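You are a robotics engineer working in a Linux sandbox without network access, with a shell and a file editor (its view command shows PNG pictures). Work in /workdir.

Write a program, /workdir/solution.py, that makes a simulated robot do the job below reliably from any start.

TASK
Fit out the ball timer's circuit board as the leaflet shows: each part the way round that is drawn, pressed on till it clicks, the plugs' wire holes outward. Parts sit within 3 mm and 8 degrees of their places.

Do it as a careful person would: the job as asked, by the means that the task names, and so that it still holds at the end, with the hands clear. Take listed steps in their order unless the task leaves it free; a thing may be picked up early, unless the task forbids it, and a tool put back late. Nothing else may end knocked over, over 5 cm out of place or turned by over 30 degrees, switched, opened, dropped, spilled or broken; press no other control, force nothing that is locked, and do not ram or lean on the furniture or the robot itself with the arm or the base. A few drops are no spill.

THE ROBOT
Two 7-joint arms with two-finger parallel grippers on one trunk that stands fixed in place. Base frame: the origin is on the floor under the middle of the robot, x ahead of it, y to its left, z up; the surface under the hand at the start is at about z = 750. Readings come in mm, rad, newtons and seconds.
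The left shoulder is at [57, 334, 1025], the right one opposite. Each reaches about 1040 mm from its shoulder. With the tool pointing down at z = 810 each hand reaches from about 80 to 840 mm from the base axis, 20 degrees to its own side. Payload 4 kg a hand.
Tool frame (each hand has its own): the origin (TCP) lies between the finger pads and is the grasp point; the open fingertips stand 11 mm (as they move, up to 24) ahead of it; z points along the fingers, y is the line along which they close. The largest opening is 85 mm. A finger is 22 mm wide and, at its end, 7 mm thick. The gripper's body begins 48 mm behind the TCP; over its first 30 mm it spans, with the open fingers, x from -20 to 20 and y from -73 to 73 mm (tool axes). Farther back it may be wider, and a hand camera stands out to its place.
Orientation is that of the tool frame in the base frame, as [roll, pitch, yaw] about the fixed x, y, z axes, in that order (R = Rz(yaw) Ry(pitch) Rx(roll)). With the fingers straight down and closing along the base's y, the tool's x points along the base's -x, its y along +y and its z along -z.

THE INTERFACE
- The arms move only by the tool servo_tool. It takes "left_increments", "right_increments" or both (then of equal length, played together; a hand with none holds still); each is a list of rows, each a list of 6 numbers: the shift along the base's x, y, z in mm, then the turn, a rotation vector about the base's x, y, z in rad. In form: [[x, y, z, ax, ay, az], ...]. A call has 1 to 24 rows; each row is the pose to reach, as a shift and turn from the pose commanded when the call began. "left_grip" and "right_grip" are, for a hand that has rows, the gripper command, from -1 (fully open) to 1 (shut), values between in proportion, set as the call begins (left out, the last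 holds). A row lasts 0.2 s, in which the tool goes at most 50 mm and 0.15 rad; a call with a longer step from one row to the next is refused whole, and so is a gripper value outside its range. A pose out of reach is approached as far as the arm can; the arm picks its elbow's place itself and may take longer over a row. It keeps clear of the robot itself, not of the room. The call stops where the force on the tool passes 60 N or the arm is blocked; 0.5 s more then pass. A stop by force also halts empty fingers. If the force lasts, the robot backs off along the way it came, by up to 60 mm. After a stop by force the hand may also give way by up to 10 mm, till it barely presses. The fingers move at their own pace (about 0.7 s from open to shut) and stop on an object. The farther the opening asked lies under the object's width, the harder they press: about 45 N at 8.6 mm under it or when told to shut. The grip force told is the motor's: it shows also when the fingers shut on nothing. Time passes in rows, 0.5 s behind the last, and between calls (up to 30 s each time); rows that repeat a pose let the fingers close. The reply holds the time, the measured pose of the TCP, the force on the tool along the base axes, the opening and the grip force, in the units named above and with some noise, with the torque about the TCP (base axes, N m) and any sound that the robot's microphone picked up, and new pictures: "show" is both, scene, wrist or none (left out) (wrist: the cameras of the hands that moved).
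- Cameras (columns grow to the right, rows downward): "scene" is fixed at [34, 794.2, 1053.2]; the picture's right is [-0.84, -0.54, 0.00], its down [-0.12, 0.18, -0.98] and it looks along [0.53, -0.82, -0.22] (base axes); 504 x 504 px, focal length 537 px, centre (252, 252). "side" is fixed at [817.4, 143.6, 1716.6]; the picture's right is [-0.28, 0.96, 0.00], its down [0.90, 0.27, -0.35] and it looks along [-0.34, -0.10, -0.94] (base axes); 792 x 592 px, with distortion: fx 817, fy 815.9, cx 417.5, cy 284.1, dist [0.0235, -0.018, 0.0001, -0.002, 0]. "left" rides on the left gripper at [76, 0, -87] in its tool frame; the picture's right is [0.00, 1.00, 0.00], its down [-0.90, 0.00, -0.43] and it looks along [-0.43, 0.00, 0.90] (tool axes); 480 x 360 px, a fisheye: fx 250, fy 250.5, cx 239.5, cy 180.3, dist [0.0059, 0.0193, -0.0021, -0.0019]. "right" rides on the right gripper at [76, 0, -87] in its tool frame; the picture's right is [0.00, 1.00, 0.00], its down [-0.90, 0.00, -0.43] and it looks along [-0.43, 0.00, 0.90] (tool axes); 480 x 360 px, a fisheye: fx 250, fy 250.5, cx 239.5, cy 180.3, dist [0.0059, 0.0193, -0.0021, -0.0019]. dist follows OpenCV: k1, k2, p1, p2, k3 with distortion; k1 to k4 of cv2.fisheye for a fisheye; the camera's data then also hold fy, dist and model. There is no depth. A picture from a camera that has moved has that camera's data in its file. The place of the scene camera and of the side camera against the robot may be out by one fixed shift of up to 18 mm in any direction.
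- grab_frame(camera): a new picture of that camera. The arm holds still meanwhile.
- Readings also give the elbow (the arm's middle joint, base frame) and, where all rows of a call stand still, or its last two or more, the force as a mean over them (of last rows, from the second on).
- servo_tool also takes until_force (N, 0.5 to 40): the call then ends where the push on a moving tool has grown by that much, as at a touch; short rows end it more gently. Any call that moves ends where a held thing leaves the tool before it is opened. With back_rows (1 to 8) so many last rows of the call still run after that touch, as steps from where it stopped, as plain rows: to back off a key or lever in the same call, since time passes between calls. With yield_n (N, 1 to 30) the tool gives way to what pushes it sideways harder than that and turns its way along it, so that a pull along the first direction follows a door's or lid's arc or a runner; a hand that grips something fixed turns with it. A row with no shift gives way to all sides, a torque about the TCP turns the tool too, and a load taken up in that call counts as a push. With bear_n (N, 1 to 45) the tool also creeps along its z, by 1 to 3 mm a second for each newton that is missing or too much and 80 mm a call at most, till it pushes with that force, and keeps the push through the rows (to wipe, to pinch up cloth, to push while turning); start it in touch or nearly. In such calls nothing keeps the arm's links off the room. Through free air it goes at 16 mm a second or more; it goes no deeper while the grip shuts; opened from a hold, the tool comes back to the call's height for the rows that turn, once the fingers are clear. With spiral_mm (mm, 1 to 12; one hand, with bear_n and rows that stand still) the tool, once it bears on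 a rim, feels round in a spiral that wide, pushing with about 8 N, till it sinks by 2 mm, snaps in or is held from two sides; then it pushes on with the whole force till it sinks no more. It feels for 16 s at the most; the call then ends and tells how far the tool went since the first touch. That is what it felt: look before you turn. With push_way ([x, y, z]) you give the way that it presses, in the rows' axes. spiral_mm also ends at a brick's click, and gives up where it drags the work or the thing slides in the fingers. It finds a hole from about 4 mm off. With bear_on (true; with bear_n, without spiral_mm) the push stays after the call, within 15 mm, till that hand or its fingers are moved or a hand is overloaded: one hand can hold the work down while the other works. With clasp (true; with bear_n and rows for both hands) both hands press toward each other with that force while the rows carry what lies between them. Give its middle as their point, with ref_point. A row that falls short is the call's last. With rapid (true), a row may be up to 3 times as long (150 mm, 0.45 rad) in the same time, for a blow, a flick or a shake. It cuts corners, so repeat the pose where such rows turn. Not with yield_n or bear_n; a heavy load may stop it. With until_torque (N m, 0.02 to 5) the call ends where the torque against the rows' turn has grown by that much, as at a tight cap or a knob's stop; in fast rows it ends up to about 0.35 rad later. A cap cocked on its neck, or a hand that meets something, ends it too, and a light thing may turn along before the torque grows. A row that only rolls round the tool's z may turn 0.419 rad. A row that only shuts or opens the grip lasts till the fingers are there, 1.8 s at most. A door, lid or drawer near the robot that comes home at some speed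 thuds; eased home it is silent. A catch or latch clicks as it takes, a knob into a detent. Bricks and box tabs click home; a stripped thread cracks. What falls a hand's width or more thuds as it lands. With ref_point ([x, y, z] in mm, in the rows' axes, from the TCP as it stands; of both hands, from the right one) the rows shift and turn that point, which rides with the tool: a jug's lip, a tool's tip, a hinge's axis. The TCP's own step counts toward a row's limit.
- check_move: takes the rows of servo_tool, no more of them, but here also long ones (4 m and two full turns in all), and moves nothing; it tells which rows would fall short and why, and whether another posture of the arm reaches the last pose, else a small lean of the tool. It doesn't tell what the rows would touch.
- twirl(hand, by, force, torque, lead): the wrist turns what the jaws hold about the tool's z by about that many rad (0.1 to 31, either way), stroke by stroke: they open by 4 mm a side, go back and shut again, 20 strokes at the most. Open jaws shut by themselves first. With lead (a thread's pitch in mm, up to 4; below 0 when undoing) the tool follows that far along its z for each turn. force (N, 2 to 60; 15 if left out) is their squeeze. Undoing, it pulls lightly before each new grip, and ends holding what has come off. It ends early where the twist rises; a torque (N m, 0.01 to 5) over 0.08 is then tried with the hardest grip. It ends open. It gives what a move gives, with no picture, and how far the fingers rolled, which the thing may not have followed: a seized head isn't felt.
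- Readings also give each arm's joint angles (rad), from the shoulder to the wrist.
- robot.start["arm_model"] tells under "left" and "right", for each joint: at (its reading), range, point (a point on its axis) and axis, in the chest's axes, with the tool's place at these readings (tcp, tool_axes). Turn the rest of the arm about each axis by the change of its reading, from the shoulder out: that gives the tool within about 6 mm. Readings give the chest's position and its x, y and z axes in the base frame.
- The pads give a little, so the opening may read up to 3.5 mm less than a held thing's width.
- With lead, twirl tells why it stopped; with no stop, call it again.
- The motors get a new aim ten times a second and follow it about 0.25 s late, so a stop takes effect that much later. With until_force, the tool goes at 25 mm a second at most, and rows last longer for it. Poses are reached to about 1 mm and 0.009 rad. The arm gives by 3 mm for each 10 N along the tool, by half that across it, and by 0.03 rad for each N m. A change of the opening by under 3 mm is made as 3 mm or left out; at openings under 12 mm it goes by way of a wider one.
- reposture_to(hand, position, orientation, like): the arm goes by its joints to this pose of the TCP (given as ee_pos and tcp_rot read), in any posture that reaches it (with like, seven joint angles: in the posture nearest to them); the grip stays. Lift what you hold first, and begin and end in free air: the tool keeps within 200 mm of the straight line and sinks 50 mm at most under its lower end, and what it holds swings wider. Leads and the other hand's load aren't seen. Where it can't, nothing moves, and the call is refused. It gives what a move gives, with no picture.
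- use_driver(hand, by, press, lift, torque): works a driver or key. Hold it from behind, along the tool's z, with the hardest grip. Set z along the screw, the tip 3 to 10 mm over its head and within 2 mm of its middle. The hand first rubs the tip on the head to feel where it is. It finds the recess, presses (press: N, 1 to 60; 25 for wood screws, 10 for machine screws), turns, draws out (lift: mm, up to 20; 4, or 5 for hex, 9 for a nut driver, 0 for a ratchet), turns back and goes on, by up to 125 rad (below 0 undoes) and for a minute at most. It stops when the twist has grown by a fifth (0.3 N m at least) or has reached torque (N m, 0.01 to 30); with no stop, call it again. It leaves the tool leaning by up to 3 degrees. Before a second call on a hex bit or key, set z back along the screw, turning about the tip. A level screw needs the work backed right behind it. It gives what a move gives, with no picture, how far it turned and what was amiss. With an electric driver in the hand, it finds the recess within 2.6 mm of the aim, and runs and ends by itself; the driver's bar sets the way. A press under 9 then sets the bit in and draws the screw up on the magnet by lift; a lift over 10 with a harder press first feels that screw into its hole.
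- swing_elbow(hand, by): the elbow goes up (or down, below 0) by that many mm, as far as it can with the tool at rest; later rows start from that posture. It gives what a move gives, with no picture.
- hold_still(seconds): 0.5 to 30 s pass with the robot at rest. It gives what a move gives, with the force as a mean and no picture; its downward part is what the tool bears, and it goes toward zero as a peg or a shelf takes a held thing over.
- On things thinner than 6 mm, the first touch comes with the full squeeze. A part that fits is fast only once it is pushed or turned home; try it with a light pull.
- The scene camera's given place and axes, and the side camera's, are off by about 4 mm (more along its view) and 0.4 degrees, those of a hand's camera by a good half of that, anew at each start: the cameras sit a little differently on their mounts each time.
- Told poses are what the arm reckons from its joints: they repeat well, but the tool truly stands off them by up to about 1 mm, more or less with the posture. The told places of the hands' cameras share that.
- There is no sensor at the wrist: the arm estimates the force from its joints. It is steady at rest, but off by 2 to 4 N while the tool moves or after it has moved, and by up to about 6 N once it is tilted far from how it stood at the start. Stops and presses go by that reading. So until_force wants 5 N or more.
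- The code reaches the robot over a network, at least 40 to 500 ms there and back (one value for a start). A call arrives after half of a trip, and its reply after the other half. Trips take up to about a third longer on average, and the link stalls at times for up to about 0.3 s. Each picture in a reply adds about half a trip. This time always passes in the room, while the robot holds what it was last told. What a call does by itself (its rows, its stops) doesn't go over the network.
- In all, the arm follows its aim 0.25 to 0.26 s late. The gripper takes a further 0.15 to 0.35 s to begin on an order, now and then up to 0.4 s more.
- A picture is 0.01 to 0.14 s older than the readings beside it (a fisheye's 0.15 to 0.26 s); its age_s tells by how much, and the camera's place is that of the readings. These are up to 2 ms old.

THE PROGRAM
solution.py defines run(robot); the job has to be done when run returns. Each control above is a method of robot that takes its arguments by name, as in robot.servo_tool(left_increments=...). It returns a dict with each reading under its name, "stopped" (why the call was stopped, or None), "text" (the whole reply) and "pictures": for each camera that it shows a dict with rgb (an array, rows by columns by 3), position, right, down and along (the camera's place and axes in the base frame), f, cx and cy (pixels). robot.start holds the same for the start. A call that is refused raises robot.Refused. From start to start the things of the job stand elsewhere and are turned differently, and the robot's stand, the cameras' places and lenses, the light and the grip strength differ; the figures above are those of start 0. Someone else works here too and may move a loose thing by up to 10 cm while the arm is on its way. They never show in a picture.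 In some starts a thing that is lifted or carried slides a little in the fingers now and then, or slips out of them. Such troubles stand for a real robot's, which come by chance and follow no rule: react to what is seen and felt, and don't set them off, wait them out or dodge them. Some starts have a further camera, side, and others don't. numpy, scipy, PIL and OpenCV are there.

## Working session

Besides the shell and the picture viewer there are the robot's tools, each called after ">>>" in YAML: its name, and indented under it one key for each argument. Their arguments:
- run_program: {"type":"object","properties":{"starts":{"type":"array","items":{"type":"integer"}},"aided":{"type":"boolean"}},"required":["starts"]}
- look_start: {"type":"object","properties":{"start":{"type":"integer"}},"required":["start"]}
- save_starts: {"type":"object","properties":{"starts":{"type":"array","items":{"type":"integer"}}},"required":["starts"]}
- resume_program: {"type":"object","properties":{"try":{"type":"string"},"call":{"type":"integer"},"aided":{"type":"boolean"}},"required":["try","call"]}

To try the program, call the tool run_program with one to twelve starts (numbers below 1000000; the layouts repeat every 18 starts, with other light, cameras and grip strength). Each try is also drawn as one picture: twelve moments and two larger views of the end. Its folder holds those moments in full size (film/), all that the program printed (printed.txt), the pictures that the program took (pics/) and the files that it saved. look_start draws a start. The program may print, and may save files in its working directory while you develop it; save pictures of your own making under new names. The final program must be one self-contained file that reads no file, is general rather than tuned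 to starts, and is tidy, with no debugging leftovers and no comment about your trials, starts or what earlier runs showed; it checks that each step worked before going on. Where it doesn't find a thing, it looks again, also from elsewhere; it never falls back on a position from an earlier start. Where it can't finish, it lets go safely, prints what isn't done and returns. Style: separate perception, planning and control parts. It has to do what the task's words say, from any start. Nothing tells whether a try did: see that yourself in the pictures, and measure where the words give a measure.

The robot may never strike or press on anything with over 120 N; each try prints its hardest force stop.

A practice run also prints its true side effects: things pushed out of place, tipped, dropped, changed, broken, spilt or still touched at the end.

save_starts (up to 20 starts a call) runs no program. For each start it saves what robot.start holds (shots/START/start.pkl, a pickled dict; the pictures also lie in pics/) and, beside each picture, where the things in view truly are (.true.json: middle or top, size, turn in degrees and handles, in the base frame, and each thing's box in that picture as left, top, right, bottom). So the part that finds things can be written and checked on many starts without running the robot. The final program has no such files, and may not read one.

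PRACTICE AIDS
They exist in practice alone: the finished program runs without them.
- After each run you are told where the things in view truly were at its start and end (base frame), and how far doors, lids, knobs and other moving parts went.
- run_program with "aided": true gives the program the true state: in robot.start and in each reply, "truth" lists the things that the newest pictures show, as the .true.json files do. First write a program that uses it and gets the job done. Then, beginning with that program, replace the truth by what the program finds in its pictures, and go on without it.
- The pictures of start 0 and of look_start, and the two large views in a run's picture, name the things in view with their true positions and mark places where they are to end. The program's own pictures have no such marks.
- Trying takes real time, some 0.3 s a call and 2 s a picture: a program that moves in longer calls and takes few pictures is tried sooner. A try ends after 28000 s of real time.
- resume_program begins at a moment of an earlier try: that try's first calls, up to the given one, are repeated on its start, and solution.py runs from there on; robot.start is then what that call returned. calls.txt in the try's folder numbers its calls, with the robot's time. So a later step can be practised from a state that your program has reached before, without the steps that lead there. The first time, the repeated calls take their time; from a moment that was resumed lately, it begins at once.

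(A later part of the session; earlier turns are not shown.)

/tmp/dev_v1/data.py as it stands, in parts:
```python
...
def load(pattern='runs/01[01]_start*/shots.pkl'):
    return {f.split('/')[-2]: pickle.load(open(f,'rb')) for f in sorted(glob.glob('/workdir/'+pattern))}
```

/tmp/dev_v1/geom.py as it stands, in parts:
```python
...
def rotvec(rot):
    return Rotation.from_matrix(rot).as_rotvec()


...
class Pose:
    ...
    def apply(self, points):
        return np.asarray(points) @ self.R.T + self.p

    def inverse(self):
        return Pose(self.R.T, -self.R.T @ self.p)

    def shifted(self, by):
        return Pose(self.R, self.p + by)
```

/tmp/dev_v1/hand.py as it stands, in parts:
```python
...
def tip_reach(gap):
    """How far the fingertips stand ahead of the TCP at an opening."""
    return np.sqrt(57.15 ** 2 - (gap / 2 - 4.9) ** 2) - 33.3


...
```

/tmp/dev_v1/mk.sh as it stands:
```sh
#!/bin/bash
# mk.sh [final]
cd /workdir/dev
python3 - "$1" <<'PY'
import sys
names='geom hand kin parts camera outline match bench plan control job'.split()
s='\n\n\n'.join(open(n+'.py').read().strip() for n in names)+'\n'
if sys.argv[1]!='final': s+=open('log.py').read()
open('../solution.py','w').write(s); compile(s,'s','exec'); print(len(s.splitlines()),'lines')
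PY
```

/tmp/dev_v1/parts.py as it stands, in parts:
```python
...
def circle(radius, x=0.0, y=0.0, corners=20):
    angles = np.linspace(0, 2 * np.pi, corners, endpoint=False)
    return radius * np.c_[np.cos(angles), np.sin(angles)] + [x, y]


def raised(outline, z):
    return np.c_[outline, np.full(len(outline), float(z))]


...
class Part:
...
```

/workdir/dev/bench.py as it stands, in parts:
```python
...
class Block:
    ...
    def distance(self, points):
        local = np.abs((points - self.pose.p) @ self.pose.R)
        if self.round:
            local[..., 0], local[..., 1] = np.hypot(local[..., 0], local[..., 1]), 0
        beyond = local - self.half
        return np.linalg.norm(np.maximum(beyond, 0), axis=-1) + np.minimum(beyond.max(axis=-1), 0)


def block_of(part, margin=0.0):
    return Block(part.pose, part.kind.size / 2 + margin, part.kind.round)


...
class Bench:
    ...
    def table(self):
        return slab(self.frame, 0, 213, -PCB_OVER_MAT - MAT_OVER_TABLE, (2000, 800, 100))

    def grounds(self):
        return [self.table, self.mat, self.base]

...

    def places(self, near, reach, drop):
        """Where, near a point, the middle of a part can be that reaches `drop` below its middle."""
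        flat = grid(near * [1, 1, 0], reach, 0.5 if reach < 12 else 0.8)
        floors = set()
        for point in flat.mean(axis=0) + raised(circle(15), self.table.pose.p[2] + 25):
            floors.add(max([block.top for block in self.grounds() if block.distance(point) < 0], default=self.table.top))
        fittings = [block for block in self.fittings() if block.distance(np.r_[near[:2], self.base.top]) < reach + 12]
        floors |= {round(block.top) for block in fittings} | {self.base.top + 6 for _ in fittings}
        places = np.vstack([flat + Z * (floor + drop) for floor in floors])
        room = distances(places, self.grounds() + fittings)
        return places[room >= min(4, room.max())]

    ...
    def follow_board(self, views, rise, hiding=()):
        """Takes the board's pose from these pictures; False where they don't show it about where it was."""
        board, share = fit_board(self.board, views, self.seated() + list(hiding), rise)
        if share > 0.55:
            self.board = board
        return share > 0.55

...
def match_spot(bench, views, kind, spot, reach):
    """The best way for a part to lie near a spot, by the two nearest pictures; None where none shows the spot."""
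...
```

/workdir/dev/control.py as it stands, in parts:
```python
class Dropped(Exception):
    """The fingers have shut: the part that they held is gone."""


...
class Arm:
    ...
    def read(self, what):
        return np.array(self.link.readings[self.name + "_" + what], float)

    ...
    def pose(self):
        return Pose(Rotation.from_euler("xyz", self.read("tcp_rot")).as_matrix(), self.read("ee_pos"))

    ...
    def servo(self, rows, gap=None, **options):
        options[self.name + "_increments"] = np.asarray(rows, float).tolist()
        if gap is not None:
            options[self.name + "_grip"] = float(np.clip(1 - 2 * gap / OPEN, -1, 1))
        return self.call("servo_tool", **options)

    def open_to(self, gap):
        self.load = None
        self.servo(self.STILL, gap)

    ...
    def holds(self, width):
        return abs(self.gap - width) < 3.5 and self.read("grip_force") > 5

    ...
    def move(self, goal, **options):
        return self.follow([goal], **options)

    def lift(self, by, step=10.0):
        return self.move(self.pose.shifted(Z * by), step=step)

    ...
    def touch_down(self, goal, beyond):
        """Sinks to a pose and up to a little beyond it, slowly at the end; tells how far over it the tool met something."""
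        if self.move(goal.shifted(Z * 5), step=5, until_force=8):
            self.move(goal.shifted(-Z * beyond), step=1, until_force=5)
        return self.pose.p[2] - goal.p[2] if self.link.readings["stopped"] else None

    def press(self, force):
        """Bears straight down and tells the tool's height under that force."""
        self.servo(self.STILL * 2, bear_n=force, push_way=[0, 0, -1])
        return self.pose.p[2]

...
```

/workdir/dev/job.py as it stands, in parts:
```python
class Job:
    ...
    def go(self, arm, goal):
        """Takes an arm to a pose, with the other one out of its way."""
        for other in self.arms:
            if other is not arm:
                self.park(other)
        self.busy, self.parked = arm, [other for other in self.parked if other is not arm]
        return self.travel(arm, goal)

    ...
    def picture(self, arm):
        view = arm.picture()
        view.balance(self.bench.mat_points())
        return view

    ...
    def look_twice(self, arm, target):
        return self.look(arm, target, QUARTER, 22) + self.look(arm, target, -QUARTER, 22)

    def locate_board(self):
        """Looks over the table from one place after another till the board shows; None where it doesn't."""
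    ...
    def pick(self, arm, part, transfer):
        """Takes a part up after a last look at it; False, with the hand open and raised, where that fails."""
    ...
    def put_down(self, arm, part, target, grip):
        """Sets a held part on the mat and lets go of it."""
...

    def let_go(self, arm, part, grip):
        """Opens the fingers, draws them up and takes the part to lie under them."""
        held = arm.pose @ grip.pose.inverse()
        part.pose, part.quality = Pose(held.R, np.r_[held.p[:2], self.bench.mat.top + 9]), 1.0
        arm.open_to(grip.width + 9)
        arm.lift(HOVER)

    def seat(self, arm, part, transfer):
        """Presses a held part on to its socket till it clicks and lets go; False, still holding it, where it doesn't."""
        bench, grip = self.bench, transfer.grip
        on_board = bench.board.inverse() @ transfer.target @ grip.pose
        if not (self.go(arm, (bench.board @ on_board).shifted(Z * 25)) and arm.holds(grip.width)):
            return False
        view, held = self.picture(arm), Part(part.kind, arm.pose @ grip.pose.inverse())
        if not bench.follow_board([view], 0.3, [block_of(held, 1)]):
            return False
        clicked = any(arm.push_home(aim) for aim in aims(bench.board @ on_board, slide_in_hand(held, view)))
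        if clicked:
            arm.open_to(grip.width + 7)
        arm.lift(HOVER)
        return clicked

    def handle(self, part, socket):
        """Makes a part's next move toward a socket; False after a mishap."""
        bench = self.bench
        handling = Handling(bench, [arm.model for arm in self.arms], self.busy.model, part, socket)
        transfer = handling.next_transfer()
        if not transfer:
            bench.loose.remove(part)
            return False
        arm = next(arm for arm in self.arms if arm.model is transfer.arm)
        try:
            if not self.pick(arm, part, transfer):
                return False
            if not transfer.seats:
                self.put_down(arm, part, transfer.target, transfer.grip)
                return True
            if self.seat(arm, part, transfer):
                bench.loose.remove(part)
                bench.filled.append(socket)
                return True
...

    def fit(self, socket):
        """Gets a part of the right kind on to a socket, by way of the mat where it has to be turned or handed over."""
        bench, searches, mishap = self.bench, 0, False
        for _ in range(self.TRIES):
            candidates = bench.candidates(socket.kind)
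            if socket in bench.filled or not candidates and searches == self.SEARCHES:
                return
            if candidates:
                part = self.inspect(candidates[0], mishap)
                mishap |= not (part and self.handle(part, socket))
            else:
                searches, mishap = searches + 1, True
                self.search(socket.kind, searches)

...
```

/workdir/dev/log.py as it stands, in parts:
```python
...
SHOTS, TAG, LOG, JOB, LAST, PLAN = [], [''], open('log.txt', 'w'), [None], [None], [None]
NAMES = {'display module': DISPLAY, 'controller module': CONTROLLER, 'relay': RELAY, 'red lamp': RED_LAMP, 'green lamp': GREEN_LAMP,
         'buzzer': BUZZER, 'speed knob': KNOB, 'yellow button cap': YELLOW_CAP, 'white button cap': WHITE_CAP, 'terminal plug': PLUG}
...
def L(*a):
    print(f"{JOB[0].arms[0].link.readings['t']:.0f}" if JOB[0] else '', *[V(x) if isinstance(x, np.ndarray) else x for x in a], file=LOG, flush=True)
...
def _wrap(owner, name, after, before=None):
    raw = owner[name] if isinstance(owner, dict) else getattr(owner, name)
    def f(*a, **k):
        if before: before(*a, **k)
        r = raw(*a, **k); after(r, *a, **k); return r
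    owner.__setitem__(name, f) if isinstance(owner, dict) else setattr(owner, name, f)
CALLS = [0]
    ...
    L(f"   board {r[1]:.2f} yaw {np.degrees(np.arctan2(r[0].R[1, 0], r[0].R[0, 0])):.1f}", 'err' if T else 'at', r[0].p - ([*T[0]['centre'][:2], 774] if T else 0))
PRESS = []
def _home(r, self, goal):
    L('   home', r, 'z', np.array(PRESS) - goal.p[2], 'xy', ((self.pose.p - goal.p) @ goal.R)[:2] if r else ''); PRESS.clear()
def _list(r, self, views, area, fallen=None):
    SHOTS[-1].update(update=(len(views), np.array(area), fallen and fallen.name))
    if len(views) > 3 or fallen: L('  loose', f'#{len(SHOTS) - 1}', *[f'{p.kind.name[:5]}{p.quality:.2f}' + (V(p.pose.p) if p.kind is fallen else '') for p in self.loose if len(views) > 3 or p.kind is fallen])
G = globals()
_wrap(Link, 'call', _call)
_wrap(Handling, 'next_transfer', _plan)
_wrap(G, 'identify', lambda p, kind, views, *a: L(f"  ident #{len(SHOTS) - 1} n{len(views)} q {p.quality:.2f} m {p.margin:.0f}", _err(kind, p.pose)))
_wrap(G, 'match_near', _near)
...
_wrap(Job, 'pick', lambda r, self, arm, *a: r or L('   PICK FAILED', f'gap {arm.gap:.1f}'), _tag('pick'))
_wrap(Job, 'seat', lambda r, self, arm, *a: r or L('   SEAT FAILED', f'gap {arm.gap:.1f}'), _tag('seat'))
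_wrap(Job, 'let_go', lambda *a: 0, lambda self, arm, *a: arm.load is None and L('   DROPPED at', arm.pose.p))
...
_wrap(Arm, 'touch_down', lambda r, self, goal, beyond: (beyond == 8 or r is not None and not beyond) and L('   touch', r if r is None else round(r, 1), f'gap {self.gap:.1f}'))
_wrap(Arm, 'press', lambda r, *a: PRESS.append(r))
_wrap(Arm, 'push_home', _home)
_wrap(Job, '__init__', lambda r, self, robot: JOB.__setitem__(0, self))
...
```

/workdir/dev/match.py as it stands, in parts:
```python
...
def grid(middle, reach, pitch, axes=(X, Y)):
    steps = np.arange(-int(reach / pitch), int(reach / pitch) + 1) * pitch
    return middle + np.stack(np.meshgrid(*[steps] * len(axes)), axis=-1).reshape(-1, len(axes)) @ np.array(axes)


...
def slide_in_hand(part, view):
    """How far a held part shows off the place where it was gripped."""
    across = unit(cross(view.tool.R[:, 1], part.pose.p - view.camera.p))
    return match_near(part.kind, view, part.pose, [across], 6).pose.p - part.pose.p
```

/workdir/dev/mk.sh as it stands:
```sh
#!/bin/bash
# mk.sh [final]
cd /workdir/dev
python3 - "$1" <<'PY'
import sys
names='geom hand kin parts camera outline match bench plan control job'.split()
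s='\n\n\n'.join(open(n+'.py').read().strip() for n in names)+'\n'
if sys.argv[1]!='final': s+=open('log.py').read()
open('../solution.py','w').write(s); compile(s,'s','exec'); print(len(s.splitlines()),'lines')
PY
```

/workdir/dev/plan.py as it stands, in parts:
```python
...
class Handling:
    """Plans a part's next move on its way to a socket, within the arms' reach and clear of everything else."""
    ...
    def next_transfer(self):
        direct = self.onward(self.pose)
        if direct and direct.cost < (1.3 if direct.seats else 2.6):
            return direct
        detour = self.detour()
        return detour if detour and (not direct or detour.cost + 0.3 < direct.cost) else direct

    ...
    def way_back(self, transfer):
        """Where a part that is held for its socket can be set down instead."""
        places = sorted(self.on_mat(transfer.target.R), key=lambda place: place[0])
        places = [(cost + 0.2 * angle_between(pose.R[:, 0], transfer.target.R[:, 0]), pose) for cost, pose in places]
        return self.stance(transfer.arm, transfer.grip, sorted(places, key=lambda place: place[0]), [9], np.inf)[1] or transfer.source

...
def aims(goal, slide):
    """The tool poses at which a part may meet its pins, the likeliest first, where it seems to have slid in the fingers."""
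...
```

```bash
cd /workdir/dev; python3 - <<'E'
import re
s=open('control.py').read()
i=s.index('    def press(self, force):')
s=s[:i]+'''    def bear(self, force):
        """Bears straight down for a moment, giving way to the sides, and tells the tool's height then."""
        self.servo(self.STILL * 5, bear_n=float(np.clip(force, 1, 45)), push_way=[0, 0, -1], yield_n=1.5)
        return self.pose.p[2]

    def press(self, goal, forces, go_on):
        """Sinks on to what stands at a pose and bears ever harder, till it clicks or `go_on(heights)` is false; then eases off.

        Tells whether it clicked, and the tool's height under each force."""
        clicks, heights = self.link.clicks, []
        self.move(goal.shifted(Z * 7), step=5, until_force=8)
        idle = self.read("wrist_force")[2]
        self.touch_down(goal, 4)
        for force in forces:
            heights.append(self.bear(idle + force))
            if self.link.clicks > clicks or not go_on(heights):
                break
        for _ in range(4):
            if self.read("wrist_force")[2] > max(idle + 2, 1) + 1.5:
                self.bear(idle + 2)
        return self.link.clicks > clicks, heights

    def push_on(self, goal):
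        """Pushes a held part on to its pins, hard only where it gives; tells whether it is HOME, CAUGHT or has MISSED them."""
        def gives(heights):
            return len(heights) < 2 or heights[1] < max(heights[0] - 1.0, goal.p[2] + 4)

        def go_on(heights):
            return gives(heights) and heights[-1] > min(heights[0] - 7, goal.p[2] - 1)

        clicked, heights = self.press(goal.shifted(Z * (PIN_HEIGHT - SEAT_HEIGHT)), (6, 13, 19, 25, 31), go_on)
        if not clicked and not gives(heights):
            self.lift(7, step=5)
        return HOME if clicked else CAUGHT if gives(heights) else MISSED

    def push_down(self, top):
        """Presses on a point with the shut fingertips; True at the click."""
        rot = self.pose.R
        goal = Pose(rot, top - rot @ [PAD_HALF * np.clip(-10 * rot[2, 0], -1, 1), 0, tip_reach(0)])
        self.move(goal.shifted(Z * 25), gap=0)
        clicked, _ = self.press(goal.shifted(Z * 3), (10, 18, 26, 34, 42), lambda heights: True)
        self.lift(HOVER)
        return clicked
'''
s=s.replace('class Dropped(Exception):','HOME, CAUGHT, MISSED = "home", "caught", "missed"\n\n\nclass Dropped(Exception):')
open('control.py','w').write(s)

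s=open('job.py').read()
a=s.index('    def let_go(self'); b=s.index('    def fit(self, socket)')
s=s[:a]+'''    def let_go(self, arm, part, grip):
        """Opens the fingers, draws them up and takes the part to lie under them."""
        held = arm.pose @ grip.pose.inverse()
        part.pose, part.quality = Pose(held.R, np.r_[held.p[:2], self.bench.floor(held.p) + 9]), 1.0
        arm.open_to(grip.width + 7)
        arm.lift(HOVER)

    def offer(self, arm, part, transfer):
        """Brings a held part over its socket, aims by a last look and pushes it on, at one place after another."""
        bench, grip = self.bench, transfer.grip
        on_board = bench.board.inverse() @ transfer.target @ grip.pose
        if not (self.go(arm, (bench.board @ on_board).shifted(Z * 25)) and arm.holds(grip.width)):
            return MISSED
        view, held = self.picture(arm), Part(part.kind, arm.pose @ grip.pose.inverse())
        if not bench.follow_board([view], 0.3, [block_of(held, 1)]):
            return MISSED
        outcomes = (arm.push_on(aim) for aim in aims(bench.board @ on_board, slide_in_hand(held, view)))
        return next((outcome for outcome in outcomes if outcome != MISSED), MISSED)

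    def handle(self, part, socket):
        """Makes a part's next move toward a socket; False after a mishap."""
        bench = self.bench
        handling = Handling(bench, [arm.model for arm in self.arms], self.busy.model, part, socket)
        transfer = handling.next_transfer()
        if not transfer:
            bench.loose.remove(part)
            return False
        arm = next(arm for arm in self.arms if arm.model is transfer.arm)
        try:
            if not self.pick(arm, part, transfer):
                return False
            if not transfer.seats:
                self.put_down(arm, part, transfer.target, transfer.grip)
                return True
            outcome = self.offer(arm, part, transfer)
            if outcome == MISSED:
                self.put_down(arm, part, handling.way_back(transfer), transfer.grip)
                bench.board = self.locate_board() or bench.board
                return False
        except Dropped:
            outcome = MISSED
        self.let_go(arm, part, transfer.grip)
        if outcome == HOME or outcome == CAUGHT and arm.push_down(bench.seat(socket).apply(Z * part.kind.size / 2)):
            bench.loose.remove(part)
            bench.filled.append(socket)
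        return socket in bench.filled

'''+s[b:]
open('job.py','w').write(s)

s=open('bench.py').read()
s=s.replace('''    def places(self, near, reach, drop):
        """Where, near a point, the middle of a part can be that reaches `drop` below its middle."""
        flat = grid(near * [1, 1, 0], reach, 0.5 if reach < 12 else 0.8)
        floors = set()
        for point in flat.mean(axis=0) + raised(circle(15), self.table.pose.p[2] + 25):
            floors.add(max([block.top for block in self.grounds() if block.distance(point) < 0], default=self.table.top))
''','''    def floor(self, point):
        """The height of the table, the mat or the board under a point."""
        under = np.r_[point[:2], self.table.top - 25]
        return max([block.top for block in self.grounds() if block.distance(under) < 0], default=self.table.top)

    def places(self, near, reach, drop):
        """Where, near a point, the middle of a part can be that reaches `drop` below its middle."""
        flat = grid(near * [1, 1, 0], reach, 0.5 if reach < 12 else 0.8)
        floors = {self.floor(point) for point in near + raised(circle(15), 0)}
''')
open('bench.py','w').write(s)

s=open('log.py').read()
a=s.index('PRESS = []'); b=s.index('def _list(')
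s=s[:a]+'''PRESS = []
def _bear(r, self, force):
    T = [t for t in LAST[0] or [] if t['name'] in NAMES]
    t = min(T, key=lambda t: np.linalg.norm(self.pose.p - t['centre'])) if T else None
    PRESS.append((r, self.read('wrist_force'), t and t['tilt']))
def _home(r, self, goal, forces, *a):
    base = goal.p[2] - (6 if forces[0] == 6 else 3)
    L('   home' if forces[0] == 6 else '   TOP', f'c{CALLS[0]}', r[0], 'z', np.array([p[0] for p in PRESS]) - base, 'Fz', ' '.join(f'{p[1][2]:.0f}' for p in PRESS),
      'side %.0f' % max(np.hypot(*p[1][:2]) for p in PRESS), 'tilt', max(p[2] or 0 for p in PRESS), 'xy', (self.pose.p - goal.p)[:2], 'rot %.1f' % np.degrees(np.linalg.norm(rotvec(self.pose.R @ goal.R.T)))); PRESS.clear()
'''+s[b:]
s=s.replace("_wrap(Job, 'seat', lambda r, self, arm, *a: r or L(","_wrap(Job, 'offer', lambda r, self, arm, *a: r != MISSED or L(")
s=s.replace("_wrap(Arm, 'press', lambda r, *a: PRESS.append(r))\n_wrap(Arm, 'push_home', _home)","_wrap(Arm, 'bear', _bear)\n_wrap(Arm, 'press', _home)")
open('log.py','w').write(s)
E
./mk.sh; cat sheet.py; python3 - <<'E'
import sys; sys.path.insert(0,'/workdir/dev')
import pickle, numpy as np, cv2
S=pickle.load(open('/workdir/runs/014_start48/shots.pkl','rb'))
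ims=[S[k]['rgb'] for k in (7,8,82,84)]
im=np.vstack([np.hstack(ims[:2]),np.hstack(ims[2:])])
cv2.imwrite('/tmp/v.png',cv2.resize(im[...,::-1],None,fx=1.6,fy=1.6,interpolation=cv2.INTER_CUBIC))
E
```

```text
1699 lines
import pickle,sys,cv2,numpy as np
def sheet(ims,out,cols=3,scale=1.0,labels=None):
    ims=[cv2.resize(i,None,fx=scale,fy=scale,interpolation=cv2.INTER_CUBIC) for i in ims]
    h=max(i.shape[0] for i in ims); w=max(i.shape[1] for i in ims); rows=(len(ims)+cols-1)//cols
    W=np.zeros((rows*h,cols*w,3),np.uint8)
    for k,i in enumerate(ims):
        i=np.ascontiguousarray(i)
        if labels: cv2.putText(i,str(labels[k]),(4,14),cv2.FONT_HERSHEY_SIMPLEX,.5,(255,0,255),1,cv2.LINE_AA)
        W[k//cols*h:k//cols*h+i.shape[0],k%cols*w:k%cols*w+i.shape[1]]=i
    cv2.imwrite(out,W[...,::-1])
if __name__=='__main__':
    S=pickle.load(open(sys.argv[1],'rb')); idx=eval(sys.argv[2]); cols=int(sys.argv[3]); sc=float(sys.argv[4])
    flip=len(sys.argv)>5
    sheet([S[i]['rgb'][::-1,::-1] if flip else S[i]['rgb'] for i in idx],'/tmp/s.png',cols,sc,[f"{i} {S[i].get('tag','')}" for i in idx])
```

View /tmp/v.png

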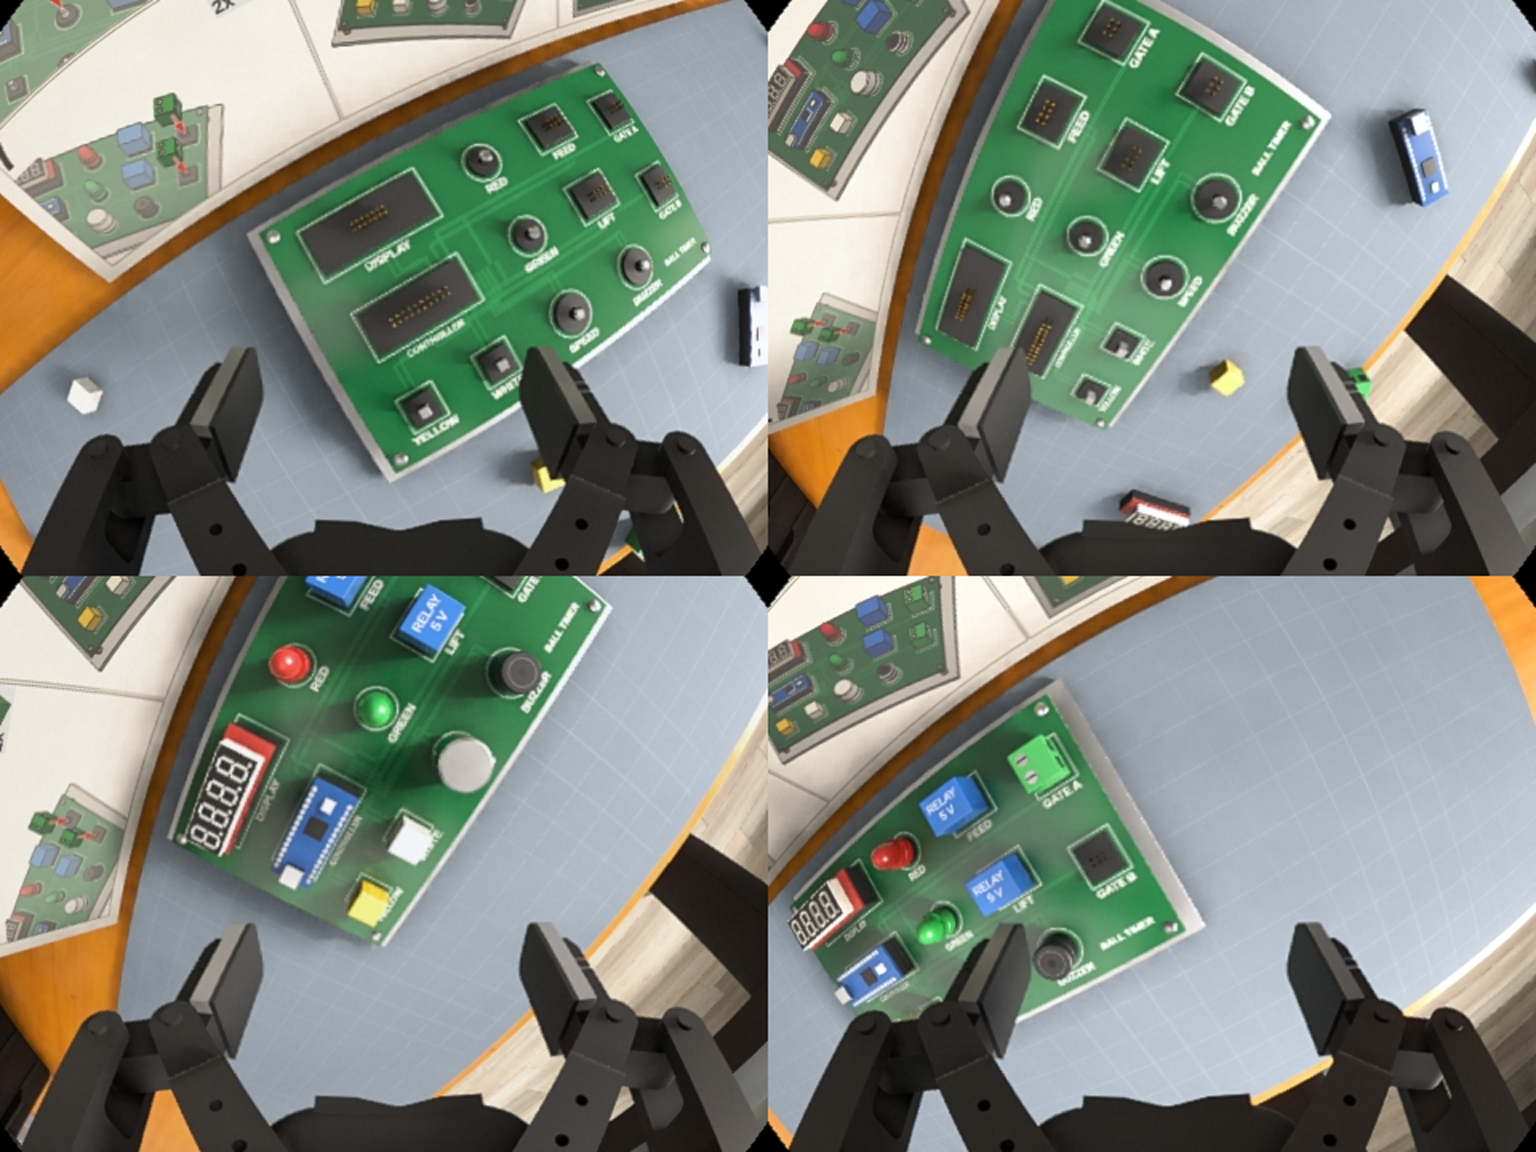

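```bash
cd /workdir/dev; cat > exp2.py <<'E'


_rng = np.random.default_rng(int(time.time()) % 1000)
_done = set()
_offer0 = Job.offer
def _true(kind, near):
    B = JOB[0].bench
    T = [t for t in LAST[0] if NAMES.get(t['name']) is kind and all(np.linalg.norm(B.seat(s).p - t['centre']) > 6 for s in B.filled)]
    return min(T, key=lambda t: np.linalg.norm(near - t['centre'])) if T else None
def _offer(self, arm, part, transfer):
    key = tuple(np.round(self.bench.board.inverse().apply(transfer.target.p) / 10).tolist())
    if key not in _done:
        _done.add(key)
        on = self.bench.board.inverse().apply(transfer.target.p)
        f = _rng.uniform(0, 1)
        spot = self.bench.board.apply([np.clip(on[0] + _rng.normal(0, 30), -85, 85), on[1] * f + (1 - f) * -50, on[2] + 27])
        goal = Pose(transfer.target.R, spot) @ transfer.grip.pose
        if self.go(arm, goal):
            L('   TEST DROP', f'c{CALLS[0]}', self.bench.board.inverse().apply(spot))
            arm.load = None
            arm.servo([[k * 6.0, 0, 0, 0, 0, 0] for k in range(1, 4)], transfer.grip.width + 8)
            arm.lift(40)
            here = arm.pose; TAG[0] = 'drop'
            for x in (-50, 50):
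                place = self.bench.board.apply([x, 0, 0]); self.look_twice(arm, place)
            for s in SHOTS[-4:]: s['kind'] = part.kind.name
            t = _true(part.kind, spot)
            if t: L('   LIES', self.bench.board.inverse().apply(t['centre']), 'tilt', t['tilt'], f'#{len(SHOTS) - 1}')
            self.go(arm, here.shifted(-Z * 30))
            arm.servo(arm.STILL, 0)
            raise Dropped
    return _offer0(self, arm, part, transfer)
Job.offer = _offer
def matches_on_board(bench, views, area, kind):
    t = _true(kind, bench.board.p)
    if not t or bench.base.distance(np.array(t['centre'], float)) > 40: return []
    m = match_spot(bench, views, kind, np.array(t['centre'], float), 3)
    return [(m, kind)] if m else []
E
./mk.sh; cat exp2.py >> ../solution.py
```

```text
1699 lines
```

>>> run_program:
  starts: [27,28]
  aided: true

```text
start 27: the program ran to its end; ended at 3532 s after 1600 calls; force stops 0; side effects: none; picture: runs/021_start27/film.png
truly, at the start (base frame, mm): display module middle [603.0, 152.0, 765.0], turned -14.0 degrees; controller module middle [623.0, 72.0, 764.0], turned 139.0 degrees; relay middle [633.0, -165.0, 765.0], turned 88.0 degrees; relay middle [748.0, -276.0, 765.0], turned 42.0 degrees; red lamp middle [644.0, 9.0, 763.0], turned -50.0 degrees; green lamp middle [633.0, -111.0, 763.0], turned -61.0 degrees; buzzer middle [739.0, 221.0, 763.0], turned -30.0 degrees; speed knob middle [632.0, 246.0, 765.0], turned 3.0 degrees; yellow button cap middle [660.0, 282.0, 762.0], turned -109.0 degrees; white button cap middle [744.0, 133.0, 762.0], turned 28.0 degrees; terminal plug middle [783.0, -227.0, 764.0], turned -154.0 degrees; terminal plug middle [603.0, -12.0, 764.0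], turned -179.0 degrees; grey work board middle [690.0, 10.0, 753.0], turned -90.0 degrees; timer circuit board middle [740.0, 10.0, 770.0], turned -90.0 degrees
truly, at the end (base frame, mm): display module middle [777.0, 62.0, 786.0], turned -90.0 degrees; controller module middle [739.0, 62.0, 785.0], turned -90.0 degrees; relay middle [740.0, -30.0, 785.0], turned -90.0 degrees; relay middle [776.0, -30.0, 785.0], turned -90.0 degrees; red lamp middle [776.0, 8.0, 787.0], turned 160.0 degrees; green lamp middle [740.0, 8.0, 787.0], turned -133.0 degrees; buzzer middle [703.0, -32.0, 783.0], turned 129.0 degrees; speed knob middle [703.0, 8.0, 786.0], turned -168.0 degrees; yellow button cap middle [704.0, 80.0, 782.0], turned -90.0 degrees; white button cap middle [713.0, 63.0, 780.0], turned 90.0 degrees; terminal plug middle [728.0, -68.0, 784.0], turned -90.0 degrees; terminal plug middle [770.0, -68.0, 784.0], turned -90.0 degrees
truly, parts that move: ctrl key slides from 0 (shut) to 2 (open) mm: -0 at the start, -0 to -0 on the way, -0 at the end; fn key slides from 0 (shut) to 2 (open) mm: -0 at the start, -0 to -0 on the way, -0 at the end; alt key slides from 0 (shut) to 2 (open) mm: -0 at the start, -0 to -0 on the way, -0 at the end; left shift key slides from 0 (shut) to 2 (open) mm: -0 at the start, -0 to -0 on the way, -0 at the end; carrying handle turns from 0 (shut) to 90 (open) degrees: 0 at the start, 0 to 0 on the way, 0 at the end; space key slides from 0 (shut) to 2 (open) mm: -0 at the start, -0 to -0 on the way, -0 at the end
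Not done: the white button cap at WHITE.

start 28: the program ran to its end; ended at 5548 s after 2820 calls; force stops 0; side effects: none; picture: runs/021_start28/film.png
truly, at the start (base frame, mm): display module middle [639.0, 297.0, 765.0], turned -17.0 degrees; controller module middle [577.0, 22.0, 764.0], turned 36.0 degrees; relay middle [734.0, -150.0, 765.0], turned -91.0 degrees; relay middle [587.0, -203.0, 765.0], turned 100.0 degrees; red lamp middle [626.0, 262.0, 763.0], turned 34.0 degrees; green lamp middle [637.0, 73.0, 763.0], turned -101.0 degrees; buzzer middle [598.0, 112.0, 763.0], turned 120.0 degrees; speed knob middle [609.0, 219.0, 765.0], turned -19.0 degrees; yellow button cap middle [786.0, 144.0, 762.0], turned 155.0 degrees; white button cap middle [715.0, 301.0, 762.0], turned -69.0 degrees; terminal plug middle [733.0, -311.0, 764.0], turned 55.0 degrees; terminal plug middle [566.0, -139.0, 764.0], turned 146.0 degrees; grey work board middle [690.0, 10.0, 753.0], turned -90.0 degrees
truly, at the end (base frame, mm): display module middle [780.0, 62.0, 787.0], turned -90.0 degrees; controller module middle [742.0, 63.0, 785.0], turned -90.0 degrees; relay middle [779.0, -30.0, 785.0], turned -91.0 degrees; relay middle [743.0, -30.0, 785.0], turned -90.0 degrees; red lamp middle [779.0, 8.0, 787.0], turned -49.0 degrees; green lamp middle [743.0, 8.0, 787.0], turned 154.0 degrees; buzzer middle [706.0, -32.0, 783.0], turned -115.0 degrees; speed knob middle [604.0, 10.0, 767.0], turned 2.0 degrees; yellow button cap middle [707.0, 80.0, 782.0], turned -90.0 degrees; white button cap middle [707.0, 46.0, 783.0], turned -89.0 degrees; terminal plug middle [731.0, -68.0, 785.0], turned -89.0 degrees; terminal plug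 middle [773.0, -68.0, 785.0], turned -91.0 degrees
truly, parts that move: ctrl key slides from 0 (shut) to 2 (open) mm: -0 at the start, -0 to -0 on the way, -0 at the end; fn key slides from 0 (shut) to 2 (open) mm: -0 at the start, -0 to -0 on the way, -0 at the end; alt key slides from 0 (shut) to 2 (open) mm: -0 at the start, -0 to -0 on the way, -0 at the end; left shift key slides from 0 (shut) to 2 (open) mm: -0 at the start, -0 to -0 on the way, -0 at the end; carrying handle turns from 0 (shut) to 90 (open) degrees: 0 at the start, 0 to 0 on the way, 0 at the end
Not done: the speed knob at SPEED.
```

```bash
cd /workdir/runs; grep -E "==|STOP|LIES|SEARCH|NOT THERE|FAILED|PLAN NONE|home|TOP|plan|end real" 021_start27/log.txt | cut -c1-150 | sed 's/   */ /g; s/ cover.*//' | head -120
```

```text
56 == DISPLAY
77 plan c32 L seat lean 20>20 w50+16 cost 1.1
125 LIES [-64 -20.4 10.9] tilt 86 #15
143 plan c66 L stage lean -10>-10 w50+16 cost 2.5
198 plan c89 L stage lean -30>40 w50+16 cost 1.7
256 plan c113 L seat lean 20>20 w50+16 cost 1.1
298 home c131 True z [5.6 3.5 0.0 0.1] Fz 6 10 18 3 side 4 tilt 1 xy [0.1 -0.3] rot 0.5
301 == CONTROLLER
309 plan c139 L seat lean 10>10 w45+16 cost 0.7
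363 LIES [-14.2 -16.9 8.0] tilt 10 #32
379 plan c175 L seat lean 10>10 w45+16 cost 1.1
412 home c191 False z [5.1 4.1 3.3] Fz 6 13 2 side 2 tilt 10 xy [-1.2 0.1] rot 0.3
424 home c198 False z [4.1 4.1 3.4] Fz 6 12 3 side 2 tilt 9 xy [-3.0 -0.1] rot 0.1
442 home c209 False z [2.4 0.8 -0.3 -0.8 -3.8 -3.7 -3.7] Fz 6 13 20 24 29 8 4 side 5 tilt 12 xy [1.5 -0.1] rot 0.7
457 TOP c218 True z [-2.0 -2.6 -2.7] Fz 11 20 5 side 2 tilt 6 xy [0.4 0.8] rot 1.2
459 == FEED
477 plan c227 R stage lean 0>0 w19+16 cost 1.0
505 STOP c235 servo_tool stopped in row 5 (right hand): the held thing left the tool; the commanded pose is now the measured one
552 plan c250 R stage lean -0>0 w19+16 cost 2.2
635 plan c279 R stage lean 40>-33 w19+16 cost 1.8
685 plan c301 R stage lean 0>0 w19+16 cost 1.0
740 plan c323 R seat lean 20>20 w19+16 cost 0.7
779 LIES [56 29.6 11.5] tilt 29 #59
825 plan c363 R stage lean 38>10 w16+16 cost 2.5
884 plan c385 R stage lean 0>0 w15+16 cost 1.0
939 plan c407 R seat lean 20>20 w19+16 cost 0.7
980 home c426 True z [4.6 3.4 -1.4 -1.2 -1.2] Fz 4 9 14 3 1 side 3 tilt 1 xy [-0.5 0.1] rot 0.9
983 == LIFT
992 plan c434 R seat lean -10>-10 w19+16 cost 0.5
1042 LIES [56 -17.2 9.8] tilt 90 #78
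1070 NOT THERE [734 -24.4 783] 1.00
1130 plan c487 R stage lean 40>-40 w15+16 cost 1.4
1176 plan c508 R seat lean 10>10 w19+16 cost 0.5
1216 home c526 True z [3.8 1.7 -1.7 -1.6 -1.6] Fz 6 9 18 3 -0 side 3 tilt 1 xy [-0.3 -0.3] rot 0.5
1218 == RED
1229 plan c534 R stage lean 0>0 w13+16 cost 2.3
1292 plan c561 R stage lean 58>-33 w13+16 cost 2.3
1345 plan c585 R seat lean -20>-20 w13+16 cost 1.0
1391 LIES [16.9 -41.4 6.8] tilt 104 #102
1418 NOT THERE [727 -31.0 783] 1.00
1429 plan c628 R stage lean 50>-41 w13+16 cost 3.7
1494 plan c655 R seat lean -20>-20 w13+16 cost 1.0
1528 home c672 True z [3.4 -1.6 -1.5] Fz 4 9 2 side 4 tilt 3 xy [0.4 -0.1] rot 0.6
1531 == GREEN
1539 plan c680 R stage lean 58>-33 w13+16 cost 2.3
1583 plan c702 R seat lean 20>20 w13+16 cost 0.9
1630 LIES [33.4 -4.2 28.8] tilt 0 #121
1663 plan c741 R seat lean 20>20 w13+16 cost 0.9
1699 home c758 True z [4.7 0.2 0.3] Fz 4 12 3 side 3 tilt 1 xy [-0.5 0.1] rot 0.4
1702 == SPEED
1726 plan c770 L seat lean 10>10 w20+16 cost 0.4
1745 STOP c779 servo_tool stopped in row 11 (left hand): the held thing left the tool; the commanded pose is now the measured one
1798 plan c801 L seat lean 10>10 w20+16 cost 0.4
1835 home c819 True z [5.0 3.4 -0.6 -0.6] Fz 6 12 14 4 side 4 tilt 1 xy [0.1 0.3] rot 1.0
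1838 == BUZZER
1848 plan c827 L seat lean 10>10 w16+16 cost 0.7
1895 LIES [-0.5 -42.7 25.5] tilt 0 #143
1932 plan c870 L seat lean 10>10 w16+16 cost 0.7
1965 home c887 True z [4.8 2.6 -0.6 -0.5] Fz 7 13 20 3 side 3 tilt 2 xy [-0.5 0.0] rot 1.1
1969 == YELLOW
1980 plan c895 L seat lean 0>-0 w13+16 cost 0.5
2028 LIES [-147 -28.3 -11.5] tilt 90 #156
2046 NOT THERE [718 85 783] 1.00
2046 SEARCH
2144 plan c976 L stage lean 0>0 w11+16 cost 2.3
2191 NOT THERE [605 -80 766] 1.00
2191 SEARCH
2288 plan c1043 R stage lean 58>-12 w13+16 cost 2.0
2362 plan c1075 L seat lean 0>-0 w13+16 cost 0.6
2415 home c1097 True z [3.2 -1.8 -1.7] Fz 8 14 5 side 3 tilt 1 xy [0.5 -0.0] rot 0.2
2419 == WHITE
2430 plan c1105 L seat lean 10>10 w13+16 cost 0.7
2472 LIES [-53 -27.6 5.4] tilt 0 #204
2521 PLAN NONE
2521 SEARCH
2616 PLAN NONE
2616 SEARCH
2712 PLAN NONE
2712 SEARCH
2813 PLAN NONE
2813 FAILED WHITE
2813 == GATE A
2829 plan c1273 R seat lean 20>20 w15+16 cost 0.9
2849 STOP c1282 servo_tool stopped in row 13 (right hand): the held thing left the tool; the commanded pose is now the measured one
2858 NOT THERE [752 -75 783] 1.00
2867 plan c1296 R seat lean 10>10 w15+16 cost 0.8
2890 STOP c1306 servo_tool stopped in row 4 (right hand): the held thing left the tool; the commanded pose is now the measured one
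2903 plan c1314 R seat lean 10>10 w15+16 cost 0.8
2940 home c1333 True z [4.8 3.1 -0.7 -0.6 -0.6] Fz 7 10 13 3 2 side 3 tilt 1 xy [-0.2 0.2] rot 0.5
2944 == GATE B
2952 plan c1341 R stage lean 10>10 w16+16 cost 1.0
3001 plan c1363 R seat lean 10>10 w15+16 cost 0.5
3039 LIES [116 18.0 -9.8] tilt 0 #272
3056 NOT THERE [740 -75 783] 1.00
3064 plan c1403 R stage lean -20>-20 w16+16 cost 1.4
3091 STOP c1413 servo_tool stopped in row 9 (right hand): the held thing left the tool; the commanded pose is now the measured one
3103 NOT THERE [709 -93 766] 1.00
3158 plan c1437 R stage lean -30>42 w16+16 cost 1.6
3202 plan c1458 R seat lean 10>10 w15+16 cost 0.5
3240 home c1477 True z [4.7 2.9 -0.5 -0.5 -0.5] Fz 4 10 14 3 1 side 3 tilt 1 xy [0.4 -0.5] rot 0.7
3244 == WHITE
3244 SEARCH
3337 PLAN NONE
3337 SEARCH
3427 PLAN NONE
3427 SEARCH
3517 PLAN NONE
3517 FAILED WHITE
3532 end real 4226 pics 331 [74 1.5 -86] [79 0.5 -87]
```

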